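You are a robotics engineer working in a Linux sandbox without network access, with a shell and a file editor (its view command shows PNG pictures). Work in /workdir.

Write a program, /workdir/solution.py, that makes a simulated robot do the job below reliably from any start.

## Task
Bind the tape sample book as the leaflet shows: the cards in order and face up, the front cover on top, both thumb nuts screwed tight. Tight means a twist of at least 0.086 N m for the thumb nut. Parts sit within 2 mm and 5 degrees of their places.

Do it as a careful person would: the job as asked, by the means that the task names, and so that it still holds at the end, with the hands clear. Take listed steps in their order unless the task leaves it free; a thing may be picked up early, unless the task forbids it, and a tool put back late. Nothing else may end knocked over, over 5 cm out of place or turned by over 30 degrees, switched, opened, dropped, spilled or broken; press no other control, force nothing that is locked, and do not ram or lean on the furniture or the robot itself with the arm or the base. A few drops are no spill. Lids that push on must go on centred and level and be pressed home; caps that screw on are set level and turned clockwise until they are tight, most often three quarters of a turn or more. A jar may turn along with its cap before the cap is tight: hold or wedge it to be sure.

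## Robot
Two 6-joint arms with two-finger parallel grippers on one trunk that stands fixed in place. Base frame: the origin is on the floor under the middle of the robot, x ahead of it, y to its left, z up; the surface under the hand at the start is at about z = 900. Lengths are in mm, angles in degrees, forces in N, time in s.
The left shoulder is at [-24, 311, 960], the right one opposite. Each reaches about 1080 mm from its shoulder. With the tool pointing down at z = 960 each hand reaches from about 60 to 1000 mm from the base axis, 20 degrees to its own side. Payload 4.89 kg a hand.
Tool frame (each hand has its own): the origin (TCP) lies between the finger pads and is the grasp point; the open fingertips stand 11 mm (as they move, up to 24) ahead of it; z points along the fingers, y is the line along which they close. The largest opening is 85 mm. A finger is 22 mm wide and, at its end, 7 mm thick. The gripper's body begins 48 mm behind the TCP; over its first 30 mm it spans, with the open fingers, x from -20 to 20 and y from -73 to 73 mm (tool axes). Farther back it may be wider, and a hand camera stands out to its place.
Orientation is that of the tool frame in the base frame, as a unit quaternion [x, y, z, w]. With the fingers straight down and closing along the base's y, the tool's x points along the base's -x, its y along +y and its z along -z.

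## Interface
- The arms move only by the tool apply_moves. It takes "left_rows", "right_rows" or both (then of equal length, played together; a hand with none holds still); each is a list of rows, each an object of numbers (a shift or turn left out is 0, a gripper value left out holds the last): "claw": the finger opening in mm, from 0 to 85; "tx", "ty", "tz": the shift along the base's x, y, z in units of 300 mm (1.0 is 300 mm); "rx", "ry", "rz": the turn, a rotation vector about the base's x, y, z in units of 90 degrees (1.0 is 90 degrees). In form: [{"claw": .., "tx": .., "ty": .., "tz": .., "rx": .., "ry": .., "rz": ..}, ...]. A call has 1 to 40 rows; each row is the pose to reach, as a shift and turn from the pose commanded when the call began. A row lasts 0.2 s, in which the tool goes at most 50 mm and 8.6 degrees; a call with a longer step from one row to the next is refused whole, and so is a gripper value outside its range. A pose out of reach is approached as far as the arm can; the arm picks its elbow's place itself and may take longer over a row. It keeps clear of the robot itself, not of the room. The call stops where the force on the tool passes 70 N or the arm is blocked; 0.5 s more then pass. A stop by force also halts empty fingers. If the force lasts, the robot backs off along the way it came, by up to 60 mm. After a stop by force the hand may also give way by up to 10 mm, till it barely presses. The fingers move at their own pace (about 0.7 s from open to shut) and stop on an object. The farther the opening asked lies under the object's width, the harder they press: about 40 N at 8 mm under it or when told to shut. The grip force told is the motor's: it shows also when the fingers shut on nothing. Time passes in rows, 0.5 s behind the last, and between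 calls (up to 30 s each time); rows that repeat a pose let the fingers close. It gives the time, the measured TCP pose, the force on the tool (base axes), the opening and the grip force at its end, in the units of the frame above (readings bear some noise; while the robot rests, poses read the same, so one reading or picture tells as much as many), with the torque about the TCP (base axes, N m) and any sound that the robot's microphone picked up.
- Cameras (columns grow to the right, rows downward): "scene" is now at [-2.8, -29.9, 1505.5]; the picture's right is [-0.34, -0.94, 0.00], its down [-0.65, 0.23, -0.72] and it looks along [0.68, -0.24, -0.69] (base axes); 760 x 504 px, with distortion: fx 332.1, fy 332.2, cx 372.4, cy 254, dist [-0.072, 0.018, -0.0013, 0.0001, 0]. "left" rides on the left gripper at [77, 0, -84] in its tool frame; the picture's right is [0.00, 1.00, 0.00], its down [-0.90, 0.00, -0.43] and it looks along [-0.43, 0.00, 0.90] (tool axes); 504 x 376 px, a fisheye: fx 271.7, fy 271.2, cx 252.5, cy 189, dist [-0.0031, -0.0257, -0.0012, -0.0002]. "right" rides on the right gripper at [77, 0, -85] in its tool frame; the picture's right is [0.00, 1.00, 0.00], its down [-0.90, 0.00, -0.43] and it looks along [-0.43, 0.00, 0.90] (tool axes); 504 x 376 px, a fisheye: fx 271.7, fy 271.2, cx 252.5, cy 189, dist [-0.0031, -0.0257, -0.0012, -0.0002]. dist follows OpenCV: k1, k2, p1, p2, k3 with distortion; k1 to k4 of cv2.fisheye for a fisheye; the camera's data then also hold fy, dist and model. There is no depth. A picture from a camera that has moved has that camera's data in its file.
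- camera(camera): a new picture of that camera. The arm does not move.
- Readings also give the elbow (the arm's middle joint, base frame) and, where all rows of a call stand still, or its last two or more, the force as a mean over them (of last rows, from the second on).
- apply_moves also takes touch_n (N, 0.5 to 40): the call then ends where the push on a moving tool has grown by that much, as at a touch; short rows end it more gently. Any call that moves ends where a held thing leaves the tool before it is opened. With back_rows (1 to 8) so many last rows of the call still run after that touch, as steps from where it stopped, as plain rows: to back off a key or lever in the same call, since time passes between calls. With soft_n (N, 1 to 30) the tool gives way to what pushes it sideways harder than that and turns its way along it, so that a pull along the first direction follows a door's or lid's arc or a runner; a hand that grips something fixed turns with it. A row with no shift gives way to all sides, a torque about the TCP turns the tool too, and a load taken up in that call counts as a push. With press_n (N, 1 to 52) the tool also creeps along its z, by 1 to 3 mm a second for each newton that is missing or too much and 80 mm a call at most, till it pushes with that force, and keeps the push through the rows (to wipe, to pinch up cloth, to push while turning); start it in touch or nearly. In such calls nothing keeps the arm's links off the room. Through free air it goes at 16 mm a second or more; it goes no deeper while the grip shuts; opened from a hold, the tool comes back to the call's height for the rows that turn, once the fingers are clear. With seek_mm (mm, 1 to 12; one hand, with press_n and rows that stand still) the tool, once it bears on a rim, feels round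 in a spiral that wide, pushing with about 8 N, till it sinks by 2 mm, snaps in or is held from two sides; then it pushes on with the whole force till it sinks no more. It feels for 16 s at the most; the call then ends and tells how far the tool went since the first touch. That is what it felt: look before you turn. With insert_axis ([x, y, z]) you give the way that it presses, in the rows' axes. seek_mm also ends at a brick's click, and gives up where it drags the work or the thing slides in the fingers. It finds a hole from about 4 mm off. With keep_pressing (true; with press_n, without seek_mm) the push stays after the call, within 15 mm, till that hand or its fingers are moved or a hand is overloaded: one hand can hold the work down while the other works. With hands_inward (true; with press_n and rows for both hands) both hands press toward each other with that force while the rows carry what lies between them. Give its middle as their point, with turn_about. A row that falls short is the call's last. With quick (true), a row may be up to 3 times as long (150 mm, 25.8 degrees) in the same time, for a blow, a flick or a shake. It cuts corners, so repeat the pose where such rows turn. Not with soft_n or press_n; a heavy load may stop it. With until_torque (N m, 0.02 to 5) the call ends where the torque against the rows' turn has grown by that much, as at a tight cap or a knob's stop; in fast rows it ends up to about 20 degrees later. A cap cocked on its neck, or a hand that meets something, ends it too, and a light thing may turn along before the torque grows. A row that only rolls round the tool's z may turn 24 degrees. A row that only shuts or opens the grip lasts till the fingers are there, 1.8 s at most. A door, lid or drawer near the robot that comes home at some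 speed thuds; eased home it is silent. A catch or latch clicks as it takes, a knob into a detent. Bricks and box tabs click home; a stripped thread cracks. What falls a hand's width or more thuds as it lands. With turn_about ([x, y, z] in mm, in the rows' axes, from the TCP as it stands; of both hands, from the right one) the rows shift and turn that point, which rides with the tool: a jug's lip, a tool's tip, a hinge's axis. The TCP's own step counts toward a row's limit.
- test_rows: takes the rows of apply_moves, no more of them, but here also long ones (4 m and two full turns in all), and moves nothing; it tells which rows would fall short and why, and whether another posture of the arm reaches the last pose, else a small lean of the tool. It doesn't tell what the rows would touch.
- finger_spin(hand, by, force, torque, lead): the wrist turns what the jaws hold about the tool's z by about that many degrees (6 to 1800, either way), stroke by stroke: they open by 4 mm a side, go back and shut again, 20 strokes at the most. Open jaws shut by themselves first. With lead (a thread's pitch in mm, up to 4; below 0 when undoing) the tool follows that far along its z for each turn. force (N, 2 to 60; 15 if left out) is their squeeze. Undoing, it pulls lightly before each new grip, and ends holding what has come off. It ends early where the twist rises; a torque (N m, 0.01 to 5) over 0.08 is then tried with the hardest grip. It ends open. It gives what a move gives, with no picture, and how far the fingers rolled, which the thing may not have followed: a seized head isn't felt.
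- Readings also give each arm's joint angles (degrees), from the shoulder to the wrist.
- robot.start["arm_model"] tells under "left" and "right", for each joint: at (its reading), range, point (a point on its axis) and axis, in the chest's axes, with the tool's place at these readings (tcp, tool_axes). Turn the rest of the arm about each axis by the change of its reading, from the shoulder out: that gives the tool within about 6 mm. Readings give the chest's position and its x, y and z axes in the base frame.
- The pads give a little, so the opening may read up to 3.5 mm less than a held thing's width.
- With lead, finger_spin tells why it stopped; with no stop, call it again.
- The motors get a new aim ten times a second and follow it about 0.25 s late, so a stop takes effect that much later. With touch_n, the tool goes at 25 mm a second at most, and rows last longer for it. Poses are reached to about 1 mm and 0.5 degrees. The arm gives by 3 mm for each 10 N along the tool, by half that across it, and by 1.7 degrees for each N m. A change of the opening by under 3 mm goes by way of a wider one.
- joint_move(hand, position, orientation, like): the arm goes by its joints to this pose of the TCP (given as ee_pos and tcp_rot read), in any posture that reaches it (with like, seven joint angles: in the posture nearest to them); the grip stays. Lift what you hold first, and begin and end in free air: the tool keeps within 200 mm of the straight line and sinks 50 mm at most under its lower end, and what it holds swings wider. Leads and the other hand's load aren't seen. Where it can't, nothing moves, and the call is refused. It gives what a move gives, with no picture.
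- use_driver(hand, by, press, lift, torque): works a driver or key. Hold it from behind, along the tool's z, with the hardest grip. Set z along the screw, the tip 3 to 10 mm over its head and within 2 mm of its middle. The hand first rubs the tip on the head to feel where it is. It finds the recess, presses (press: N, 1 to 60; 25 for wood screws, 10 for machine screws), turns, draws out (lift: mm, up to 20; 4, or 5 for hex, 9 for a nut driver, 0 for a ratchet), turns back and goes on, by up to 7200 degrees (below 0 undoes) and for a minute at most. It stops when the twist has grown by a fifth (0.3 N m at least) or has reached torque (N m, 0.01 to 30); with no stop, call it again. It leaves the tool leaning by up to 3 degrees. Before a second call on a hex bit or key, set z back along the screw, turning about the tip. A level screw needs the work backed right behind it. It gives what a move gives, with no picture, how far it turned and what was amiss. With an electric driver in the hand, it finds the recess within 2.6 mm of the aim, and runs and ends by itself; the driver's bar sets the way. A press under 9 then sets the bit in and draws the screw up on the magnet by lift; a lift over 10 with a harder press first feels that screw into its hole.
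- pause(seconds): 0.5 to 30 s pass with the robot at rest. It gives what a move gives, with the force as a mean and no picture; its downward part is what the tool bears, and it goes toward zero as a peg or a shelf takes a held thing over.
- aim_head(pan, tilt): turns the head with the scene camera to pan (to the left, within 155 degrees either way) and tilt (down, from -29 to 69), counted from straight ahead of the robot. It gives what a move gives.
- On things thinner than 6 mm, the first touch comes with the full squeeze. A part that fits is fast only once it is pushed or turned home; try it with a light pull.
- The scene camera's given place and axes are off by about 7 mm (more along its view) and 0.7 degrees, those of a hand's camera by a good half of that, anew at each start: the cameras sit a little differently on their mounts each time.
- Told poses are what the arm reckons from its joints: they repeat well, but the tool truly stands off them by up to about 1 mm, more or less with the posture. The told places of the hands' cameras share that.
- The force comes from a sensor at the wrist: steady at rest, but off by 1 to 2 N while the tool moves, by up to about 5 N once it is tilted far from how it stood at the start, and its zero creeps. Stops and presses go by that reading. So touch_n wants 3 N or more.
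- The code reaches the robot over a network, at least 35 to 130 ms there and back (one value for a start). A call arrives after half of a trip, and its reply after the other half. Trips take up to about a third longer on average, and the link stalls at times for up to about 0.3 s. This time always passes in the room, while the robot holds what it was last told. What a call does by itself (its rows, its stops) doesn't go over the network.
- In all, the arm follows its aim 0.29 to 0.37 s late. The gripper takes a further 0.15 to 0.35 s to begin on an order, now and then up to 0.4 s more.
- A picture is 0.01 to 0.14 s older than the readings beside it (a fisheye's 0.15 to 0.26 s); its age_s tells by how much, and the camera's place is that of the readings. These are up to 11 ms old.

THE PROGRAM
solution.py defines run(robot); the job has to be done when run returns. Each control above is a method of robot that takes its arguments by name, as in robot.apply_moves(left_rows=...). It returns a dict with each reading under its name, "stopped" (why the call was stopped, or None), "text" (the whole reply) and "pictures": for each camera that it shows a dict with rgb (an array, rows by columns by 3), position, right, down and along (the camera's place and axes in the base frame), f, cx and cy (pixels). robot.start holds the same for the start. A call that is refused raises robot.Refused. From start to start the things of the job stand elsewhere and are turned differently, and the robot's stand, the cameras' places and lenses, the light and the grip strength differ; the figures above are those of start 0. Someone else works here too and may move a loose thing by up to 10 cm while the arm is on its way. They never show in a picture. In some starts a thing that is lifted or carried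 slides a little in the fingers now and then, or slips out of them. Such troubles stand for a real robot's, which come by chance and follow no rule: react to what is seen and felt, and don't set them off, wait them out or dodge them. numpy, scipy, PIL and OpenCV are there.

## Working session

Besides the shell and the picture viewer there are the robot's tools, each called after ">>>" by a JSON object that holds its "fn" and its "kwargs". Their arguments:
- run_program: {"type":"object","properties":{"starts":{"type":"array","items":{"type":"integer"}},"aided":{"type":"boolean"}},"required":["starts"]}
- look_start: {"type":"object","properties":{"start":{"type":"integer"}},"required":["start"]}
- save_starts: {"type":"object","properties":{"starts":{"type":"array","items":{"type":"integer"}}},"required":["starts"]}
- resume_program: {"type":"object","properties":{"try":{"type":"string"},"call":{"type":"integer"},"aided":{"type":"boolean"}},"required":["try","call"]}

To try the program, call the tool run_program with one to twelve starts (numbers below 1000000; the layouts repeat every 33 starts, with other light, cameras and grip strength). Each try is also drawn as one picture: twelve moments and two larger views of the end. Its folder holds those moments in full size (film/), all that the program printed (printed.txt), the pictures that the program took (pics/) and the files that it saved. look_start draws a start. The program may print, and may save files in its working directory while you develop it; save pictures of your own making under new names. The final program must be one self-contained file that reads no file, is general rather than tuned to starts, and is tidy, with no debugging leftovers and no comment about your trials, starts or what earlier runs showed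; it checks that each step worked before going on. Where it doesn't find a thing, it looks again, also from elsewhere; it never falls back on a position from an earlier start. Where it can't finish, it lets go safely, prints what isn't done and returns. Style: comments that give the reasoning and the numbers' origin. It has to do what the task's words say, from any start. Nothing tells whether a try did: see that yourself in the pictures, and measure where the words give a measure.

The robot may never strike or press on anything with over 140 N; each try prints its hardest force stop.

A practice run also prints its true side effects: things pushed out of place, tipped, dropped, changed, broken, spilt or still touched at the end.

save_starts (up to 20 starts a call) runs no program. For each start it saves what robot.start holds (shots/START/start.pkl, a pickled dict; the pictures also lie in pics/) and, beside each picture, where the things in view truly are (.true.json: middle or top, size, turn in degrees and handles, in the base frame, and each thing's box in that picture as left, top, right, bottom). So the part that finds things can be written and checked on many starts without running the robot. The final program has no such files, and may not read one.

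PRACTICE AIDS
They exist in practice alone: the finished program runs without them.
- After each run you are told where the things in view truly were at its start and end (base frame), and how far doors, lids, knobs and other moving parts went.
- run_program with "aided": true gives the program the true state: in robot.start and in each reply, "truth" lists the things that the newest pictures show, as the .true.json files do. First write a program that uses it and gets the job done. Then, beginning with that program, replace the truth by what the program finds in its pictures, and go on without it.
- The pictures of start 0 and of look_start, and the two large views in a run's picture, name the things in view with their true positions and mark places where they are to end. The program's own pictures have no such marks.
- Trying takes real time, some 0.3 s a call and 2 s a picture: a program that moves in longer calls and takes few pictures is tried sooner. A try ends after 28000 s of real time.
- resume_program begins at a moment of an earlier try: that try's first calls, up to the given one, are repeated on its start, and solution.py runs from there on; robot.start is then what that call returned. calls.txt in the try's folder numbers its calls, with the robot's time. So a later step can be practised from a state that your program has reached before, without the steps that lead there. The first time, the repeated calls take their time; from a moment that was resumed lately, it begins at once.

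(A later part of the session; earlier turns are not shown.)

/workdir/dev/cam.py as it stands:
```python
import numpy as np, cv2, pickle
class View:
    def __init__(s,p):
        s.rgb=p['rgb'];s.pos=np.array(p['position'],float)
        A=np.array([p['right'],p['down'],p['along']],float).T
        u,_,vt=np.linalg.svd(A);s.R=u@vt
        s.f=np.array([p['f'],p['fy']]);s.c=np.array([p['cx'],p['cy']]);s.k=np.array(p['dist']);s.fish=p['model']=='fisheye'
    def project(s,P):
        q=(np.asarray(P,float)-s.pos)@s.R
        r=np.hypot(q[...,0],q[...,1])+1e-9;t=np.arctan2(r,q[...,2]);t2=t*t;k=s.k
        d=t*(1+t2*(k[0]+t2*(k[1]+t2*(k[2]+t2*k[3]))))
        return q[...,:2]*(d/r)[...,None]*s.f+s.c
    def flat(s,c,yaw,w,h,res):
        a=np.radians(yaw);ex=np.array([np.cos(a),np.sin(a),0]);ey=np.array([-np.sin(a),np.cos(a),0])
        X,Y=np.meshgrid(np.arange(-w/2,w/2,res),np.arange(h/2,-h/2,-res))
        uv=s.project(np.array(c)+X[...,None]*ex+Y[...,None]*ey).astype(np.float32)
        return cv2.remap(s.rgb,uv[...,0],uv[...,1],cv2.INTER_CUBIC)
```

View /workdir/pics/m.png

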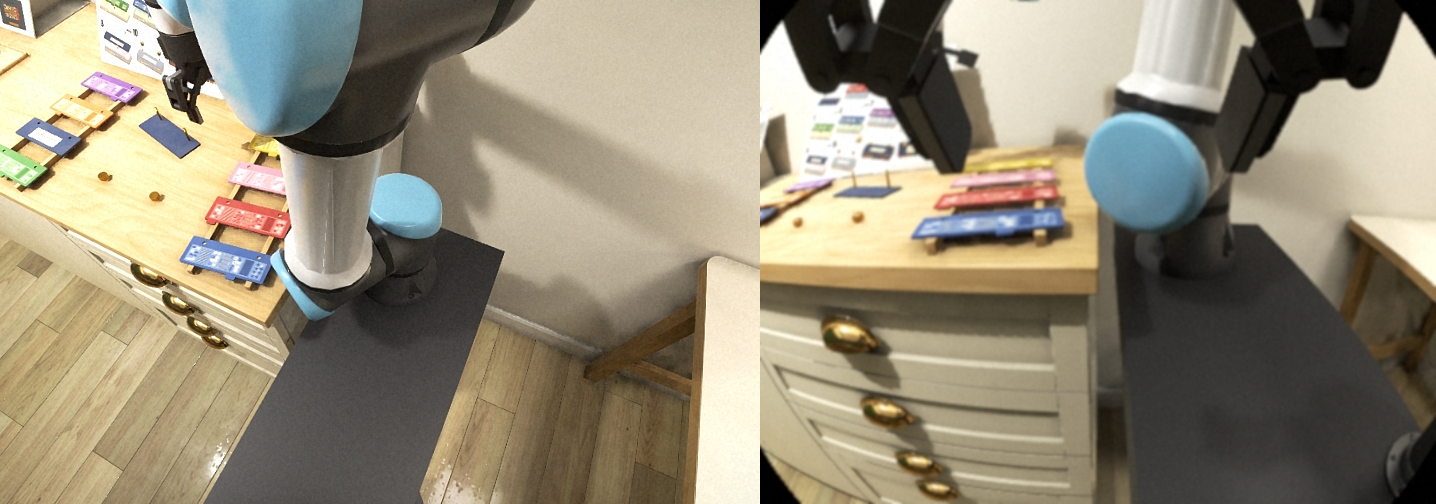

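```bash
cd /workdir; cat > dev/st2.py <<'E'
import sys;sys.path.insert(0,'dev')
from cam import *
import json
def truth(s):
    T={}
    for c in ['scene','right','left']:
        for t in json.load(open(f'shots/{s}/pics/000_{c}.true.json'))['things']: T[t['name']]=t
    return T
def j1(x,y): return np.degrees(np.arctan2(y+420,x-60)-np.arcsin(126.7/np.hypot(x-60,y+420)))
if __name__=='__main__':
  for s in range(33):
    d=pickle.load(open(f'shots/{s}/start.pkl','rb'));T=truth(s)
    v=View(d['pictures']['scene'])
    b=T['blue swatch card']['centre']
    xs=np.arange(130,330,1.);P=np.stack([xs,xs*0+b[1]-20,xs*0+900],1)
    q=(P-v.pos)@v.R
    uv=cv2.projectPoints(q,np.zeros(3),np.zeros(3),np.array([[v.f[0],0,v.c[0]],[0,v.f[1],v.c[1]],[0,0,1]]),v.k)[0].astype(np.float32)
    c=cv2.remap(v.rgb,uv[...,0],uv[...,1],cv2.INTER_LINEAR)[:,0].astype(float)
    g=c[4:,0]-c[:-4,0]
    e=xs[2+np.argmax(g[:int(b[0]-85-130)])]
    y=T['yellow swatch card'];p=T['pink swatch card'];gr=T['green swatch card']['centre']
    print(s,'drawer',T.get('top drawer',{}).get('centre',[0])[0],'edge',e,'yellow',y['centre'][:2],y['yaw'],'j1 %.0f'%j1(*y['centre'][:2]),'pink j1 %.0f'%j1(*p['centre'][:2]),'leftreach %.0f'%np.hypot(y['centre'][0]-60,y['centre'][1]-420),'green r %.0f'%np.hypot(gr[0]-60,gr[1]+420),'leaf',T.get('sample book leaflet',{}).get('centre',[0,0])[:2])
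E
python3 dev/st2.py
```

```text
0 drawer 550.0 edge 247.0 yellow [468.0, -400.0] 179.0 j1 -15 pink j1 -3 leftreach 916 green r 842 leaf [638.0, -548.0]
1 drawer 0 edge 299.0 yellow [482.0, -489.0] -179.0 j1 -27 pink j1 -15 leftreach 1002 green r 831 leaf [650.0, -641.0]
2 drawer 550.0 edge 235.0 yellow [335.0, -398.0] 173.0 j1 -23 pink j1 -3 leftreach 863 green r 850 leaf [656.0, -542.0]
3 drawer 550.0 edge 235.0 yellow [474.0, -379.0] -179.0 j1 -12 pink j1 0 leftreach 900 green r 831 leaf [629.0, -548.0]
4 drawer 550.0 edge 236.0 yellow [422.0, -481.0] 174.0 j1 -30 pink j1 -16 leftreach 971 green r 832 leaf [640.0, -644.0]
5 drawer 0 edge 199.0 yellow [352.0, -488.0] -174.0 j1 -38 pink j1 -22 leftreach 954 green r 793 leaf [0, 0]
6 drawer 0 edge 251.0 yellow [372.0, -386.0] 173.0 j1 -18 pink j1 -1 leftreach 864 green r 902 leaf [640.0, -544.0]
7 drawer 500.0 edge 141.0 yellow [340.0, -520.0] -171.0 j1 -45 pink j1 -31 leftreach 981 green r 776 leaf [0, 0]
8 drawer 0 edge 232.0 yellow [392.0, -387.0] -175.0 j1 -17 pink j1 -1 leftreach 873 green r 813 leaf [640.0, -544.0]
9 drawer 0 edge 247.0 yellow [431.0, -389.0] 176.0 j1 -15 pink j1 -1 leftreach 890 green r 864 leaf [645.0, -550.0]
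10 drawer 0 edge 226.0 yellow [380.0, -488.0] 178.0 j1 -35 pink j1 -20 leftreach 963 green r 851 leaf [628.0, -643.0]
11 drawer 600.0 edge 304.0 yellow [491.0, -374.0] -167.0 j1 -11 pink j1 1 leftreach 903 green r 874 leaf [676.0, -542.0]
12 drawer 0 edge 246.0 yellow [403.0, -477.0] 168.0 j1 -31 pink j1 -16 leftreach 960 green r 766 leaf [627.0, -646.0]
13 drawer 550.0 edge 239.0 yellow [353.0, -381.0] 176.0 j1 -18 pink j1 -0 leftreach 853 green r 904 leaf [640.0, -544.0]
14 drawer 550.0 edge 223.0 yellow [394.0, -528.0] -168.0 j1 -39 pink j1 -28 leftreach 1005 green r 847 leaf [640.0, -694.0]
15 drawer 0 edge 206.0 yellow [345.0, -417.0] -179.0 j1 -26 pink j1 -7 leftreach 884 green r 849 leaf [614.0, -597.0]
16 drawer 0 edge 231.0 yellow [398.0, -432.0] 177.0 j1 -24 pink j1 -9 leftreach 917 green r 902 leaf [610.0, -591.0]
17 drawer 0 edge 237.0 yellow [468.0, -423.0] -169.0 j1 -19 pink j1 -6 leftreach 937 green r 790 leaf [629.0, -601.0]
18 drawer 500.0 edge 178.0 yellow [328.0, -439.0] -178.0 j1 -32 pink j1 -13 leftreach 900 green r 845 leaf [567.0, -593.0]
19 drawer 550.0 edge 228.0 yellow [409.0, -420.0] -176.0 j1 -21 pink j1 -7 leftreach 910 green r 855 leaf [648.0, -593.0]
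20 drawer 550.0 edge 253.0 yellow [417.0, -420.0] -178.0 j1 -21 pink j1 -6 leftreach 913 green r 886 leaf [624.0, -589.0]
21 drawer 0 edge 294.0 yellow [512.0, -379.0] -168.0 j1 -11 pink j1 0 leftreach 918 green r 917 leaf [690.0, -544.0]
22 drawer 600.0 edge 301.0 yellow [476.0, -427.0] 167.0 j1 -19 pink j1 -6 leftreach 944 green r 875 leaf [689.0, -588.0]
23 drawer 0 edge 223.0 yellow [433.0, -385.0] 179.0 j1 -14 pink j1 -1 leftreach 887 green r 874 leaf [622.0, -549.0]
24 drawer 600.0 edge 286.0 yellow [440.0, -486.0] 172.0 j1 -29 pink j1 -16 leftreach 982 green r 928 leaf [665.0, -646.0]
25 drawer 550.0 edge 242.0 yellow [353.0, -404.0] 174.0 j1 -22 pink j1 -5 leftreach 875 green r 912 leaf [687.0, -549.0]
26 drawer 0 edge 290.0 yellow [487.0, -432.0] -174.0 j1 -19 pink j1 -7 leftreach 953 green r 866 leaf [697.0, -596.0]
27 drawer 500.0 edge 195.0 yellow [398.0, -489.0] 174.0 j1 -33 pink j1 -18 leftreach 970 green r 774 leaf [611.0, -650.0]
28 drawer 0 edge 244.0 yellow [473.0, -371.0] -179.0 j1 -11 pink j1 1 leftreach 892 green r 887 leaf [649.0, -548.0]
29 drawer 500.0 edge 191.0 yellow [303.0, -525.0] 169.0 j1 -52 pink j1 -33 leftreach 976 green r 759 leaf [590.0, -694.0]
30 drawer 0 edge 298.0 yellow [473.0, -430.0] 167.0 j1 -19 pink j1 -7 leftreach 945 green r 809 leaf [679.0, -599.0]
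31 drawer 0 edge 291.0 yellow [459.0, -397.0] 176.0 j1 -15 pink j1 -2 leftreach 909 green r 892 leaf [668.0, -549.0]
32 drawer 0 edge 187.0 yellow [346.0, -415.0] -179.0 j1 -25 pink j1 -7 leftreach 883 green r 842 leaf [590.0, -594.0]
```

```bash
cd /workdir
cat > dev/col.py <<'E'
import sys;sys.path.insert(0,'dev')
from cam import *
from st2 import truth
names=['red','orange','yellow','green','blue','purple','pink','front','back']
rows={n:[] for n in names}
def samp(v,P):
    uv=v.project(P).astype(np.float32)
    ok=(uv[:,0]>20)&(uv[:,0]<484)&(uv[:,1]>5)&(uv[:,1]<225)
    if ok.sum()<len(P)*.6: return None
    return np.median(cv2.remap(v.rgb,uv[ok,0][None],uv[ok,1][None],cv2.INTER_LINEAR)[0],0)
import matplotlib;matplotlib.use('Agg')
E
python3 -c "import matplotlib; print(matplotlib.__version__)"; sed -i '$d' dev/col.py; cat >> dev/col.py <<'E'
W=[]
for s in range(33):
    d=pickle.load(open(f'shots/{s}/start.pkl','rb'));T=truth(s)
    v=View(d['pictures']['right'])
    X,Y=np.meshgrid(np.arange(300,900,10.),np.arange(-440,-200,10.))
    P=np.stack([X.ravel(),Y.ravel(),X.ravel()*0+900],1);uv=v.project(P).round().astype(int)
    ok=(uv[:,0]>20)&(uv[:,0]<484)&(uv[:,1]>5)&(uv[:,1]<225)
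    c=v.rgb[uv[ok,1],uv[ok,0]].astype(float);m=(c[:,0]>c[:,1])&(c[:,1]>c[:,2])&(c[:,2]>.35*c[:,0])&(c[:,1]>.7*c[:,0])
    w=np.median(c[m],0);W.append(w)
    for n in names:
        t=[t for k,t in T.items() if k.startswith(n)][0];a=np.radians(t['yaw']);ex=np.array([np.cos(a),np.sin(a),0]);ey=np.array([-np.sin(a),np.cos(a),0])
        c=np.array(t['centre']);c[2]=904 if n=='back' else 917
        q=samp(v,c+np.linspace(-40,40,30)[:,None]*ex+ey*(0 if n=='back' else 21))
        if q is not None: rows[n].append(np.r_[s,q,w])
print(np.array(W).astype(int).tolist())
for n in names:
    r=np.array(rows[n]);print(n,len(r))
    if len(r): print('  ',[tuple(x[1:4].astype(int).tolist()) for x in r[:14]])
E
python3 dev/col.py
```

```text
[[217, 175, 110], [217, 184, 129], [224, 196, 148], [222, 191, 129], [120, 101, 66], [198, 165, 116], [235, 206, 145], [254, 230, 175], [253, 212, 135], [254, 229, 151], [209, 182, 129], [249, 228, 169], [210, 176, 119], [217, 193, 138], [242, 221, 177], [239, 205, 140], [254, 227, 155], [212, 188, 128], [222, 199, 153], [227, 191, 126], [246, 220, 165], [196, 165, 105], [251, 215, 142], [201, 179, 123], [215, 187, 130], [254, 237, 160], [215, 180, 121], [196, 168, 113], [240, 198, 122], [254, 238, 177], [241, 218, 158], [171, 147, 101], [212, 182, 131]]
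red 30
   [(191, 75, 63), (198, 85, 75), (209, 92, 82), (108, 42, 35), (196, 82, 71), (208, 93, 85), (228, 99, 88), (230, 93, 80), (255, 111, 96), (197, 116, 105), (209, 98, 93), (190, 80, 68), (201, 89, 79), (211, 107, 95)]
orange 0
yellow 30
   [(213, 172, 59), (221, 192, 72), (233, 204, 79), (122, 104, 32), (214, 189, 64), (230, 202, 76), (255, 226, 84), (254, 216, 75), (255, 242, 89), (195, 169, 62), (243, 221, 89), (206, 177, 61), (230, 207, 76), (226, 194, 70)]
green 0
blue 32
   [(83, 98, 136), (91, 113, 165), (82, 105, 160), (95, 121, 177), (44, 57, 85), (86, 113, 164), (96, 118, 171), (102, 130, 194), (100, 120, 172), (122, 146, 205), (131, 149, 179), (104, 135, 198), (82, 105, 154), (75, 98, 153)]
purple 0
pink 30
   [(219, 141, 146), (225, 163, 174), (236, 174, 185), (125, 85, 90), (220, 157, 165), (235, 171, 189), (255, 190, 204), (255, 173, 183), (255, 206, 215), (205, 151, 160), (243, 184, 210), (215, 147, 157), (232, 172, 187), (231, 165, 175)]
front 0
back 14
   [(75, 79, 99), (79, 89, 122), (109, 116, 148), (66, 78, 103), (88, 106, 149), (77, 90, 122), (85, 100, 133), (78, 89, 116), (82, 92, 125), (72, 81, 105), (91, 99, 126), (98, 112, 144), (97, 116, 158), (72, 79, 106)]Traceback (most recent call last):
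  File "<string>", line 1, in <module>
    import matplotlib; print(matplotlib.__version__)
    ^^^^^^^^^^^^^^^^^
ModuleNotFoundError: No module named 'matplotlib'
```

```bash
cd /workdir; cat > dev/col2.py <<'E'
import sys;sys.path.insert(0,'dev')
from cam import *
names=['red','orange','yellow','green','blue','purple','pink','front','back']
tiles=[]
for s in (0,7,24,30):
    D=pickle.load(open(f'runs/005_start{s}/D.pkl','rb'));T={}
    for d in D:
        for t in d['truth']: T[t['name']]=t
    rows={n:[] for n in names};W=[]
    for d in D[:7]:
        v=View(d['pic'])
        c=v.rgb[5:225:4,100:400:4].reshape(-1,3).astype(float);m=(c[:,0]>c[:,1])&(c[:,1]>c[:,2])&(c[:,2]>.35*c[:,0])&(c[:,1]>.7*c[:,0])&(c[:,2]<.85*c[:,1])
        w=np.median(c[m],0);W.append(w.astype(int).tolist())
        f=lambda c:np.array([np.log(c[0]/c[1]),np.log(c[2]/c[1]),np.log(c.mean())])
        for n in names:
            t=[t for k,t in T.items() if k.startswith(n)][0];a=np.radians(t['yaw']);ex=np.array([np.cos(a),np.sin(a),0]);ey=np.array([-np.sin(a),np.cos(a),0])
            c=np.array(t['centre']);c[2]=904 if n=='back' else 917
            uv=v.project(c+np.linspace(-40,40,30)[:,None]*ex+ey*(0 if n=='back' else 21)).astype(np.float32)
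            ok=(uv[:,0]>20)&(uv[:,0]<484)&(uv[:,1]>5)&(uv[:,1]<225)
            if ok.sum()>15: rows[n].append(f(np.median(cv2.remap(v.rgb,uv[ok,0][None],uv[ok,1][None],cv2.INTER_LINEAR)[0],0)+0.)-f(w))
    print(s,W)
    print('  ',{n:np.median(r,0).round(2).tolist() for n,r in rows.items() if r})
    if s in(7,24): tiles.append(np.hstack([D[i]['pic']['rgb'] for i in (0,2,3)]));
    if s in(7,): tiles.append(np.hstack([D[i]['pic']['rgb'] for i in (8,9,12)]));
cv2.imwrite('pics/m.png',np.vstack(tiles)[:,:,::-1])
E
python3 dev/col2.py
```

```text
0 [[187, 145, 88], [199, 156, 95], [208, 167, 106], [210, 172, 110], [211, 172, 110], [211, 170, 106], [205, 163, 102]]
   {'red': [0.73, 0.3, -0.37], 'orange': [0.27, -0.31, -0.13], 'yellow': [-0.03, -0.56, -0.06], 'green': [-0.53, -0.17, -0.35], 'blue': [-0.4, 0.84, -0.36], 'purple': [0.21, 0.91, -0.31], 'pink': [0.19, 0.53, 0.08], 'front': [-0.23, 0.64, -0.63], 'back': [-0.28, 0.69, -0.7]}
7 [[220, 186, 129], [224, 196, 140], [243, 210, 147], [239, 206, 148], [245, 223, 172], [253, 221, 158], [207, 176, 116]]
   {'red': [0.68, 0.24, -0.29], 'orange': [0.24, -0.28, -0.14], 'yellow': [0.03, -0.69, -0.34], 'green': [-0.49, -0.18, -0.23], 'blue': [-0.42, 0.76, -0.25], 'purple': [0.2, 0.8, -0.14], 'pink': [0.14, 0.44, 0.17], 'front': [-0.27, 0.6, -0.46], 'back': [-0.25, 0.62, -0.67]}
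24 [[212, 185, 123], [234, 204, 138], [232, 205, 144], [254, 232, 167], [252, 228, 166], [241, 213, 150], [241, 211, 146]]
   {'red': [0.72, 0.23, -0.44], 'orange': [0.15, -0.27, -0.15], 'yellow': [-0.02, -0.48, 0.01], 'green': [-0.42, -0.22, -0.27], 'blue': [-0.38, 0.76, -0.35], 'purple': [0.25, 0.75, -0.21], 'pink': [0.17, 0.42, 0.01], 'front': [-0.2, 0.55, -0.52], 'back': [-0.24, 0.59, -0.67]}
30 [[236, 215, 153], [223, 203, 139], [199, 179, 126], [214, 193, 140], [252, 237, 180], [208, 188, 131], [218, 197, 138]]
   {'red': [0.71, 0.26, -0.41], 'orange': [0.22, -0.28, -0.12], 'yellow': [-0.01, -0.59, -0.09], 'green': [-0.52, -0.18, -0.31], 'blue': [-0.41, 0.8, -0.32], 'purple': [0.18, 0.88, -0.28], 'pink': [0.2, 0.48, 0.0], 'front': [-0.29, 0.64, -0.5], 'back': [-0.3, 0.68, -0.63]}
```

View /workdir/pics/m.png

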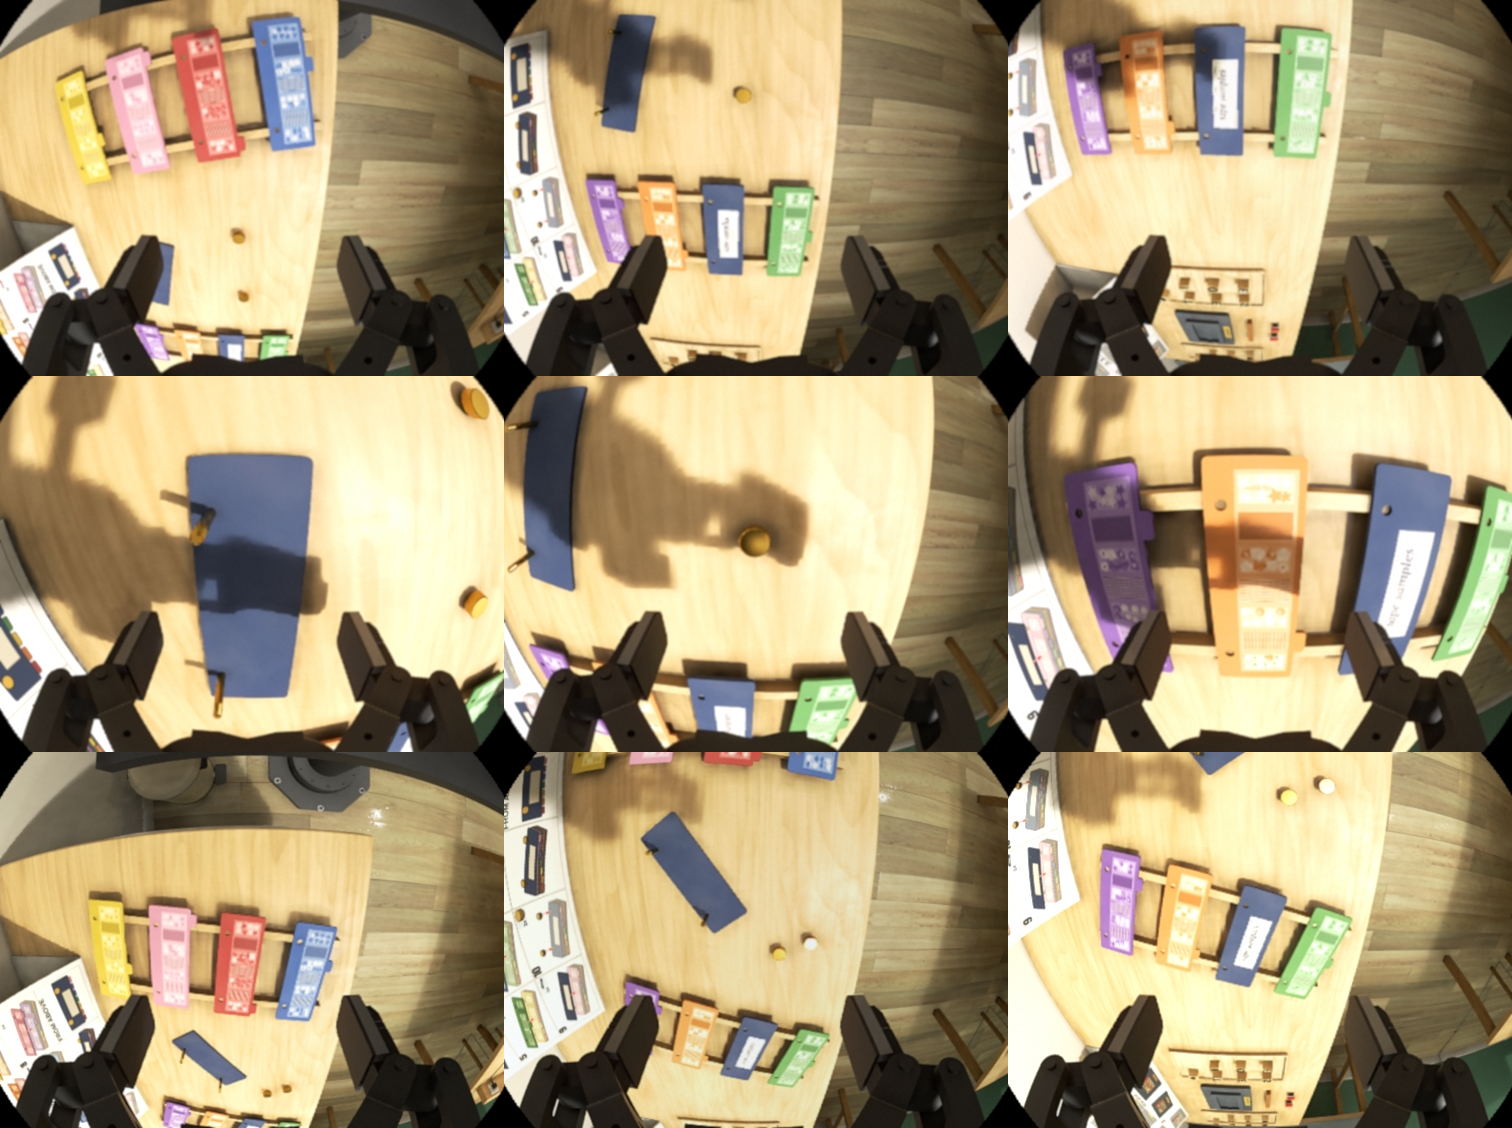

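```bash
cd /workdir; cat > dev/col3.py <<'E'
import sys;sys.path.insert(0,'dev')
from cam import *
names=['red','orange','yellow','green','blue','purple','pink','front','back','wood']
S=[]
for s in (0,7,24,30):
    D=pickle.load(open(f'runs/005_start{s}/D.pkl','rb'));T={}
    for d in D:
        for t in d['truth']: T[t['name']]=t
    for d in D:
        v=View(d['pic']);im=cv2.GaussianBlur(v.rgb,(0,0),.8)
        for n in names:
            t=[t for k,t in T.items() if k.startswith(n if n!='wood' else 'back')][0];a=np.radians(t['yaw']);ex=np.array([np.cos(a),np.sin(a),0]);ey=np.array([-np.sin(a),np.cos(a),0])
            c=np.array(t['centre']);c[2]=904 if n in('back','wood') else 917
            P=c+np.linspace(-38,38,20)[:,None]*ex+ey*(0 if n=='back' else 21 if n!='front' else 17)
            if n=='wood': P=np.vstack([c+np.linspace(-60,60,20)[:,None]*ex+ey*y for y in(42,-40,60)])
            uv=v.project(P).astype(np.float32)
            ok=(uv[:,0]>90)&(uv[:,0]<414)&(uv[:,1]>5)&(uv[:,1]<225)
            if ok.sum():
                for q in cv2.remap(im,uv[ok,0][None],uv[ok,1][None],cv2.INTER_LINEAR)[0]: S.append((s,names.index(n),*q))
S=np.array(S,float)
def lin(c): 
    c=c/255;return np.where(c<.04045,c/12.92,((c+.055)/1.055)**2.4)
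def aces_inv(y,top):
    y=y*top;a,b,c,d,e=2.51,.03,2.43,.59,.14
    A=a-c*y;B=b-d*y;C=-e*y
    return (-B+np.sqrt(B*B-4*A*C))/(2*A)
F={'gamma':lambda c:np.log(c+4),'rein':lambda c:np.log(lin(c)/(1-.7*lin(c))+.004)/2.2,'aces':lambda c:np.log(aces_inv(lin(c),.88)+.002)/1.7}
cols=[(0,0,255),(0,140,255),(0,220,220),(0,180,0),(255,100,0),(200,0,160),(200,150,255),(90,0,0),(90,0,0),(90,90,90)]
out=[]
for k,f in F.items():
    im=np.full((620,520,3),255,np.uint8);g=f(S[:,2:]);ab=np.stack([g[:,0]-g[:,1],g[:,2]-g[:,1]],1)
    for s in (0,7,24,30):
        m=S[:,0]==s;ab[m]-=np.median(ab[m&(S[:,1]==9)],0)
    for q,l in zip(ab,S[:,1]): cv2.circle(im,(int(220+q[0]*280),int(340-q[1]*280)),1,cols[int(l)],-1)
    cv2.putText(im,k,(10,20),0,.7,(0,0,0));out.append(im)
    print(k,{n:(np.median(ab[S[:,1]==i],0).round(2).tolist(),(1.48*np.median(np.abs(ab[S[:,1]==i]-np.median(ab[S[:,1]==i],0)),0)).round(2).tolist()) for i,n in enumerate(names)})
cv2.imwrite('pics/m.png',np.hstack(out))
E
python3 dev/col3.py
```

```text
gamma {'red': ([0.69, 0.24], [0.03, 0.06]), 'orange': ([0.27, -0.3], [0.15, 0.07]), 'yellow': ([0.01, -0.6], [0.02, 0.1]), 'green': ([-0.48, -0.16], [0.05, 0.04]), 'blue': ([-0.36, 0.73], [0.02, 0.05]), 'purple': ([0.2, 0.85], [0.01, 0.05]), 'pink': ([0.19, 0.41], [0.04, 0.04]), 'front': ([-0.25, 0.61], [0.02, 0.05]), 'back': ([-0.26, 0.61], [0.03, 0.04]), 'wood': ([0.0, 0.0], [0.02, 0.06])}
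rein {'red': ([0.8, 0.38], [0.05, 0.02]), 'orange': ([0.38, -0.23], [0.04, 0.05]), 'yellow': ([-0.01, -0.55], [0.01, 0.14]), 'green': ([-0.75, -0.19], [0.03, 0.06]), 'blue': ([-0.51, 0.99], [0.03, 0.04]), 'purple': ([0.13, 1.08], [0.04, 0.07]), 'pink': ([0.31, 0.59], [0.04, 0.02]), 'front': ([-0.38, 0.78], [0.02, 0.03]), 'back': ([-0.39, 0.77], [0.02, 0.03]), 'wood': ([0.0, 0.0], [0.03, 0.05])}
aces {'red': ([0.69, 0.39], [0.08, 0.02]), 'orange': ([0.37, -0.15], [0.08, 0.05]), 'yellow': ([-0.04, -0.44], [0.06, 0.17]), 'green': ([-0.79, -0.16], [0.1, 0.09]), 'blue': ([-0.5, 0.96], [0.04, 0.06]), 'purple': ([0.04, 1.04], [0.05, 0.1]), 'pink': ([0.37, 0.59], [0.18, 0.08]), 'front': ([-0.41, 0.74], [0.03, 0.06]), 'back': ([-0.41, 0.73], [0.03, 0.04]), 'wood': ([0.0, 0.0], [0.06, 0.06])}
```

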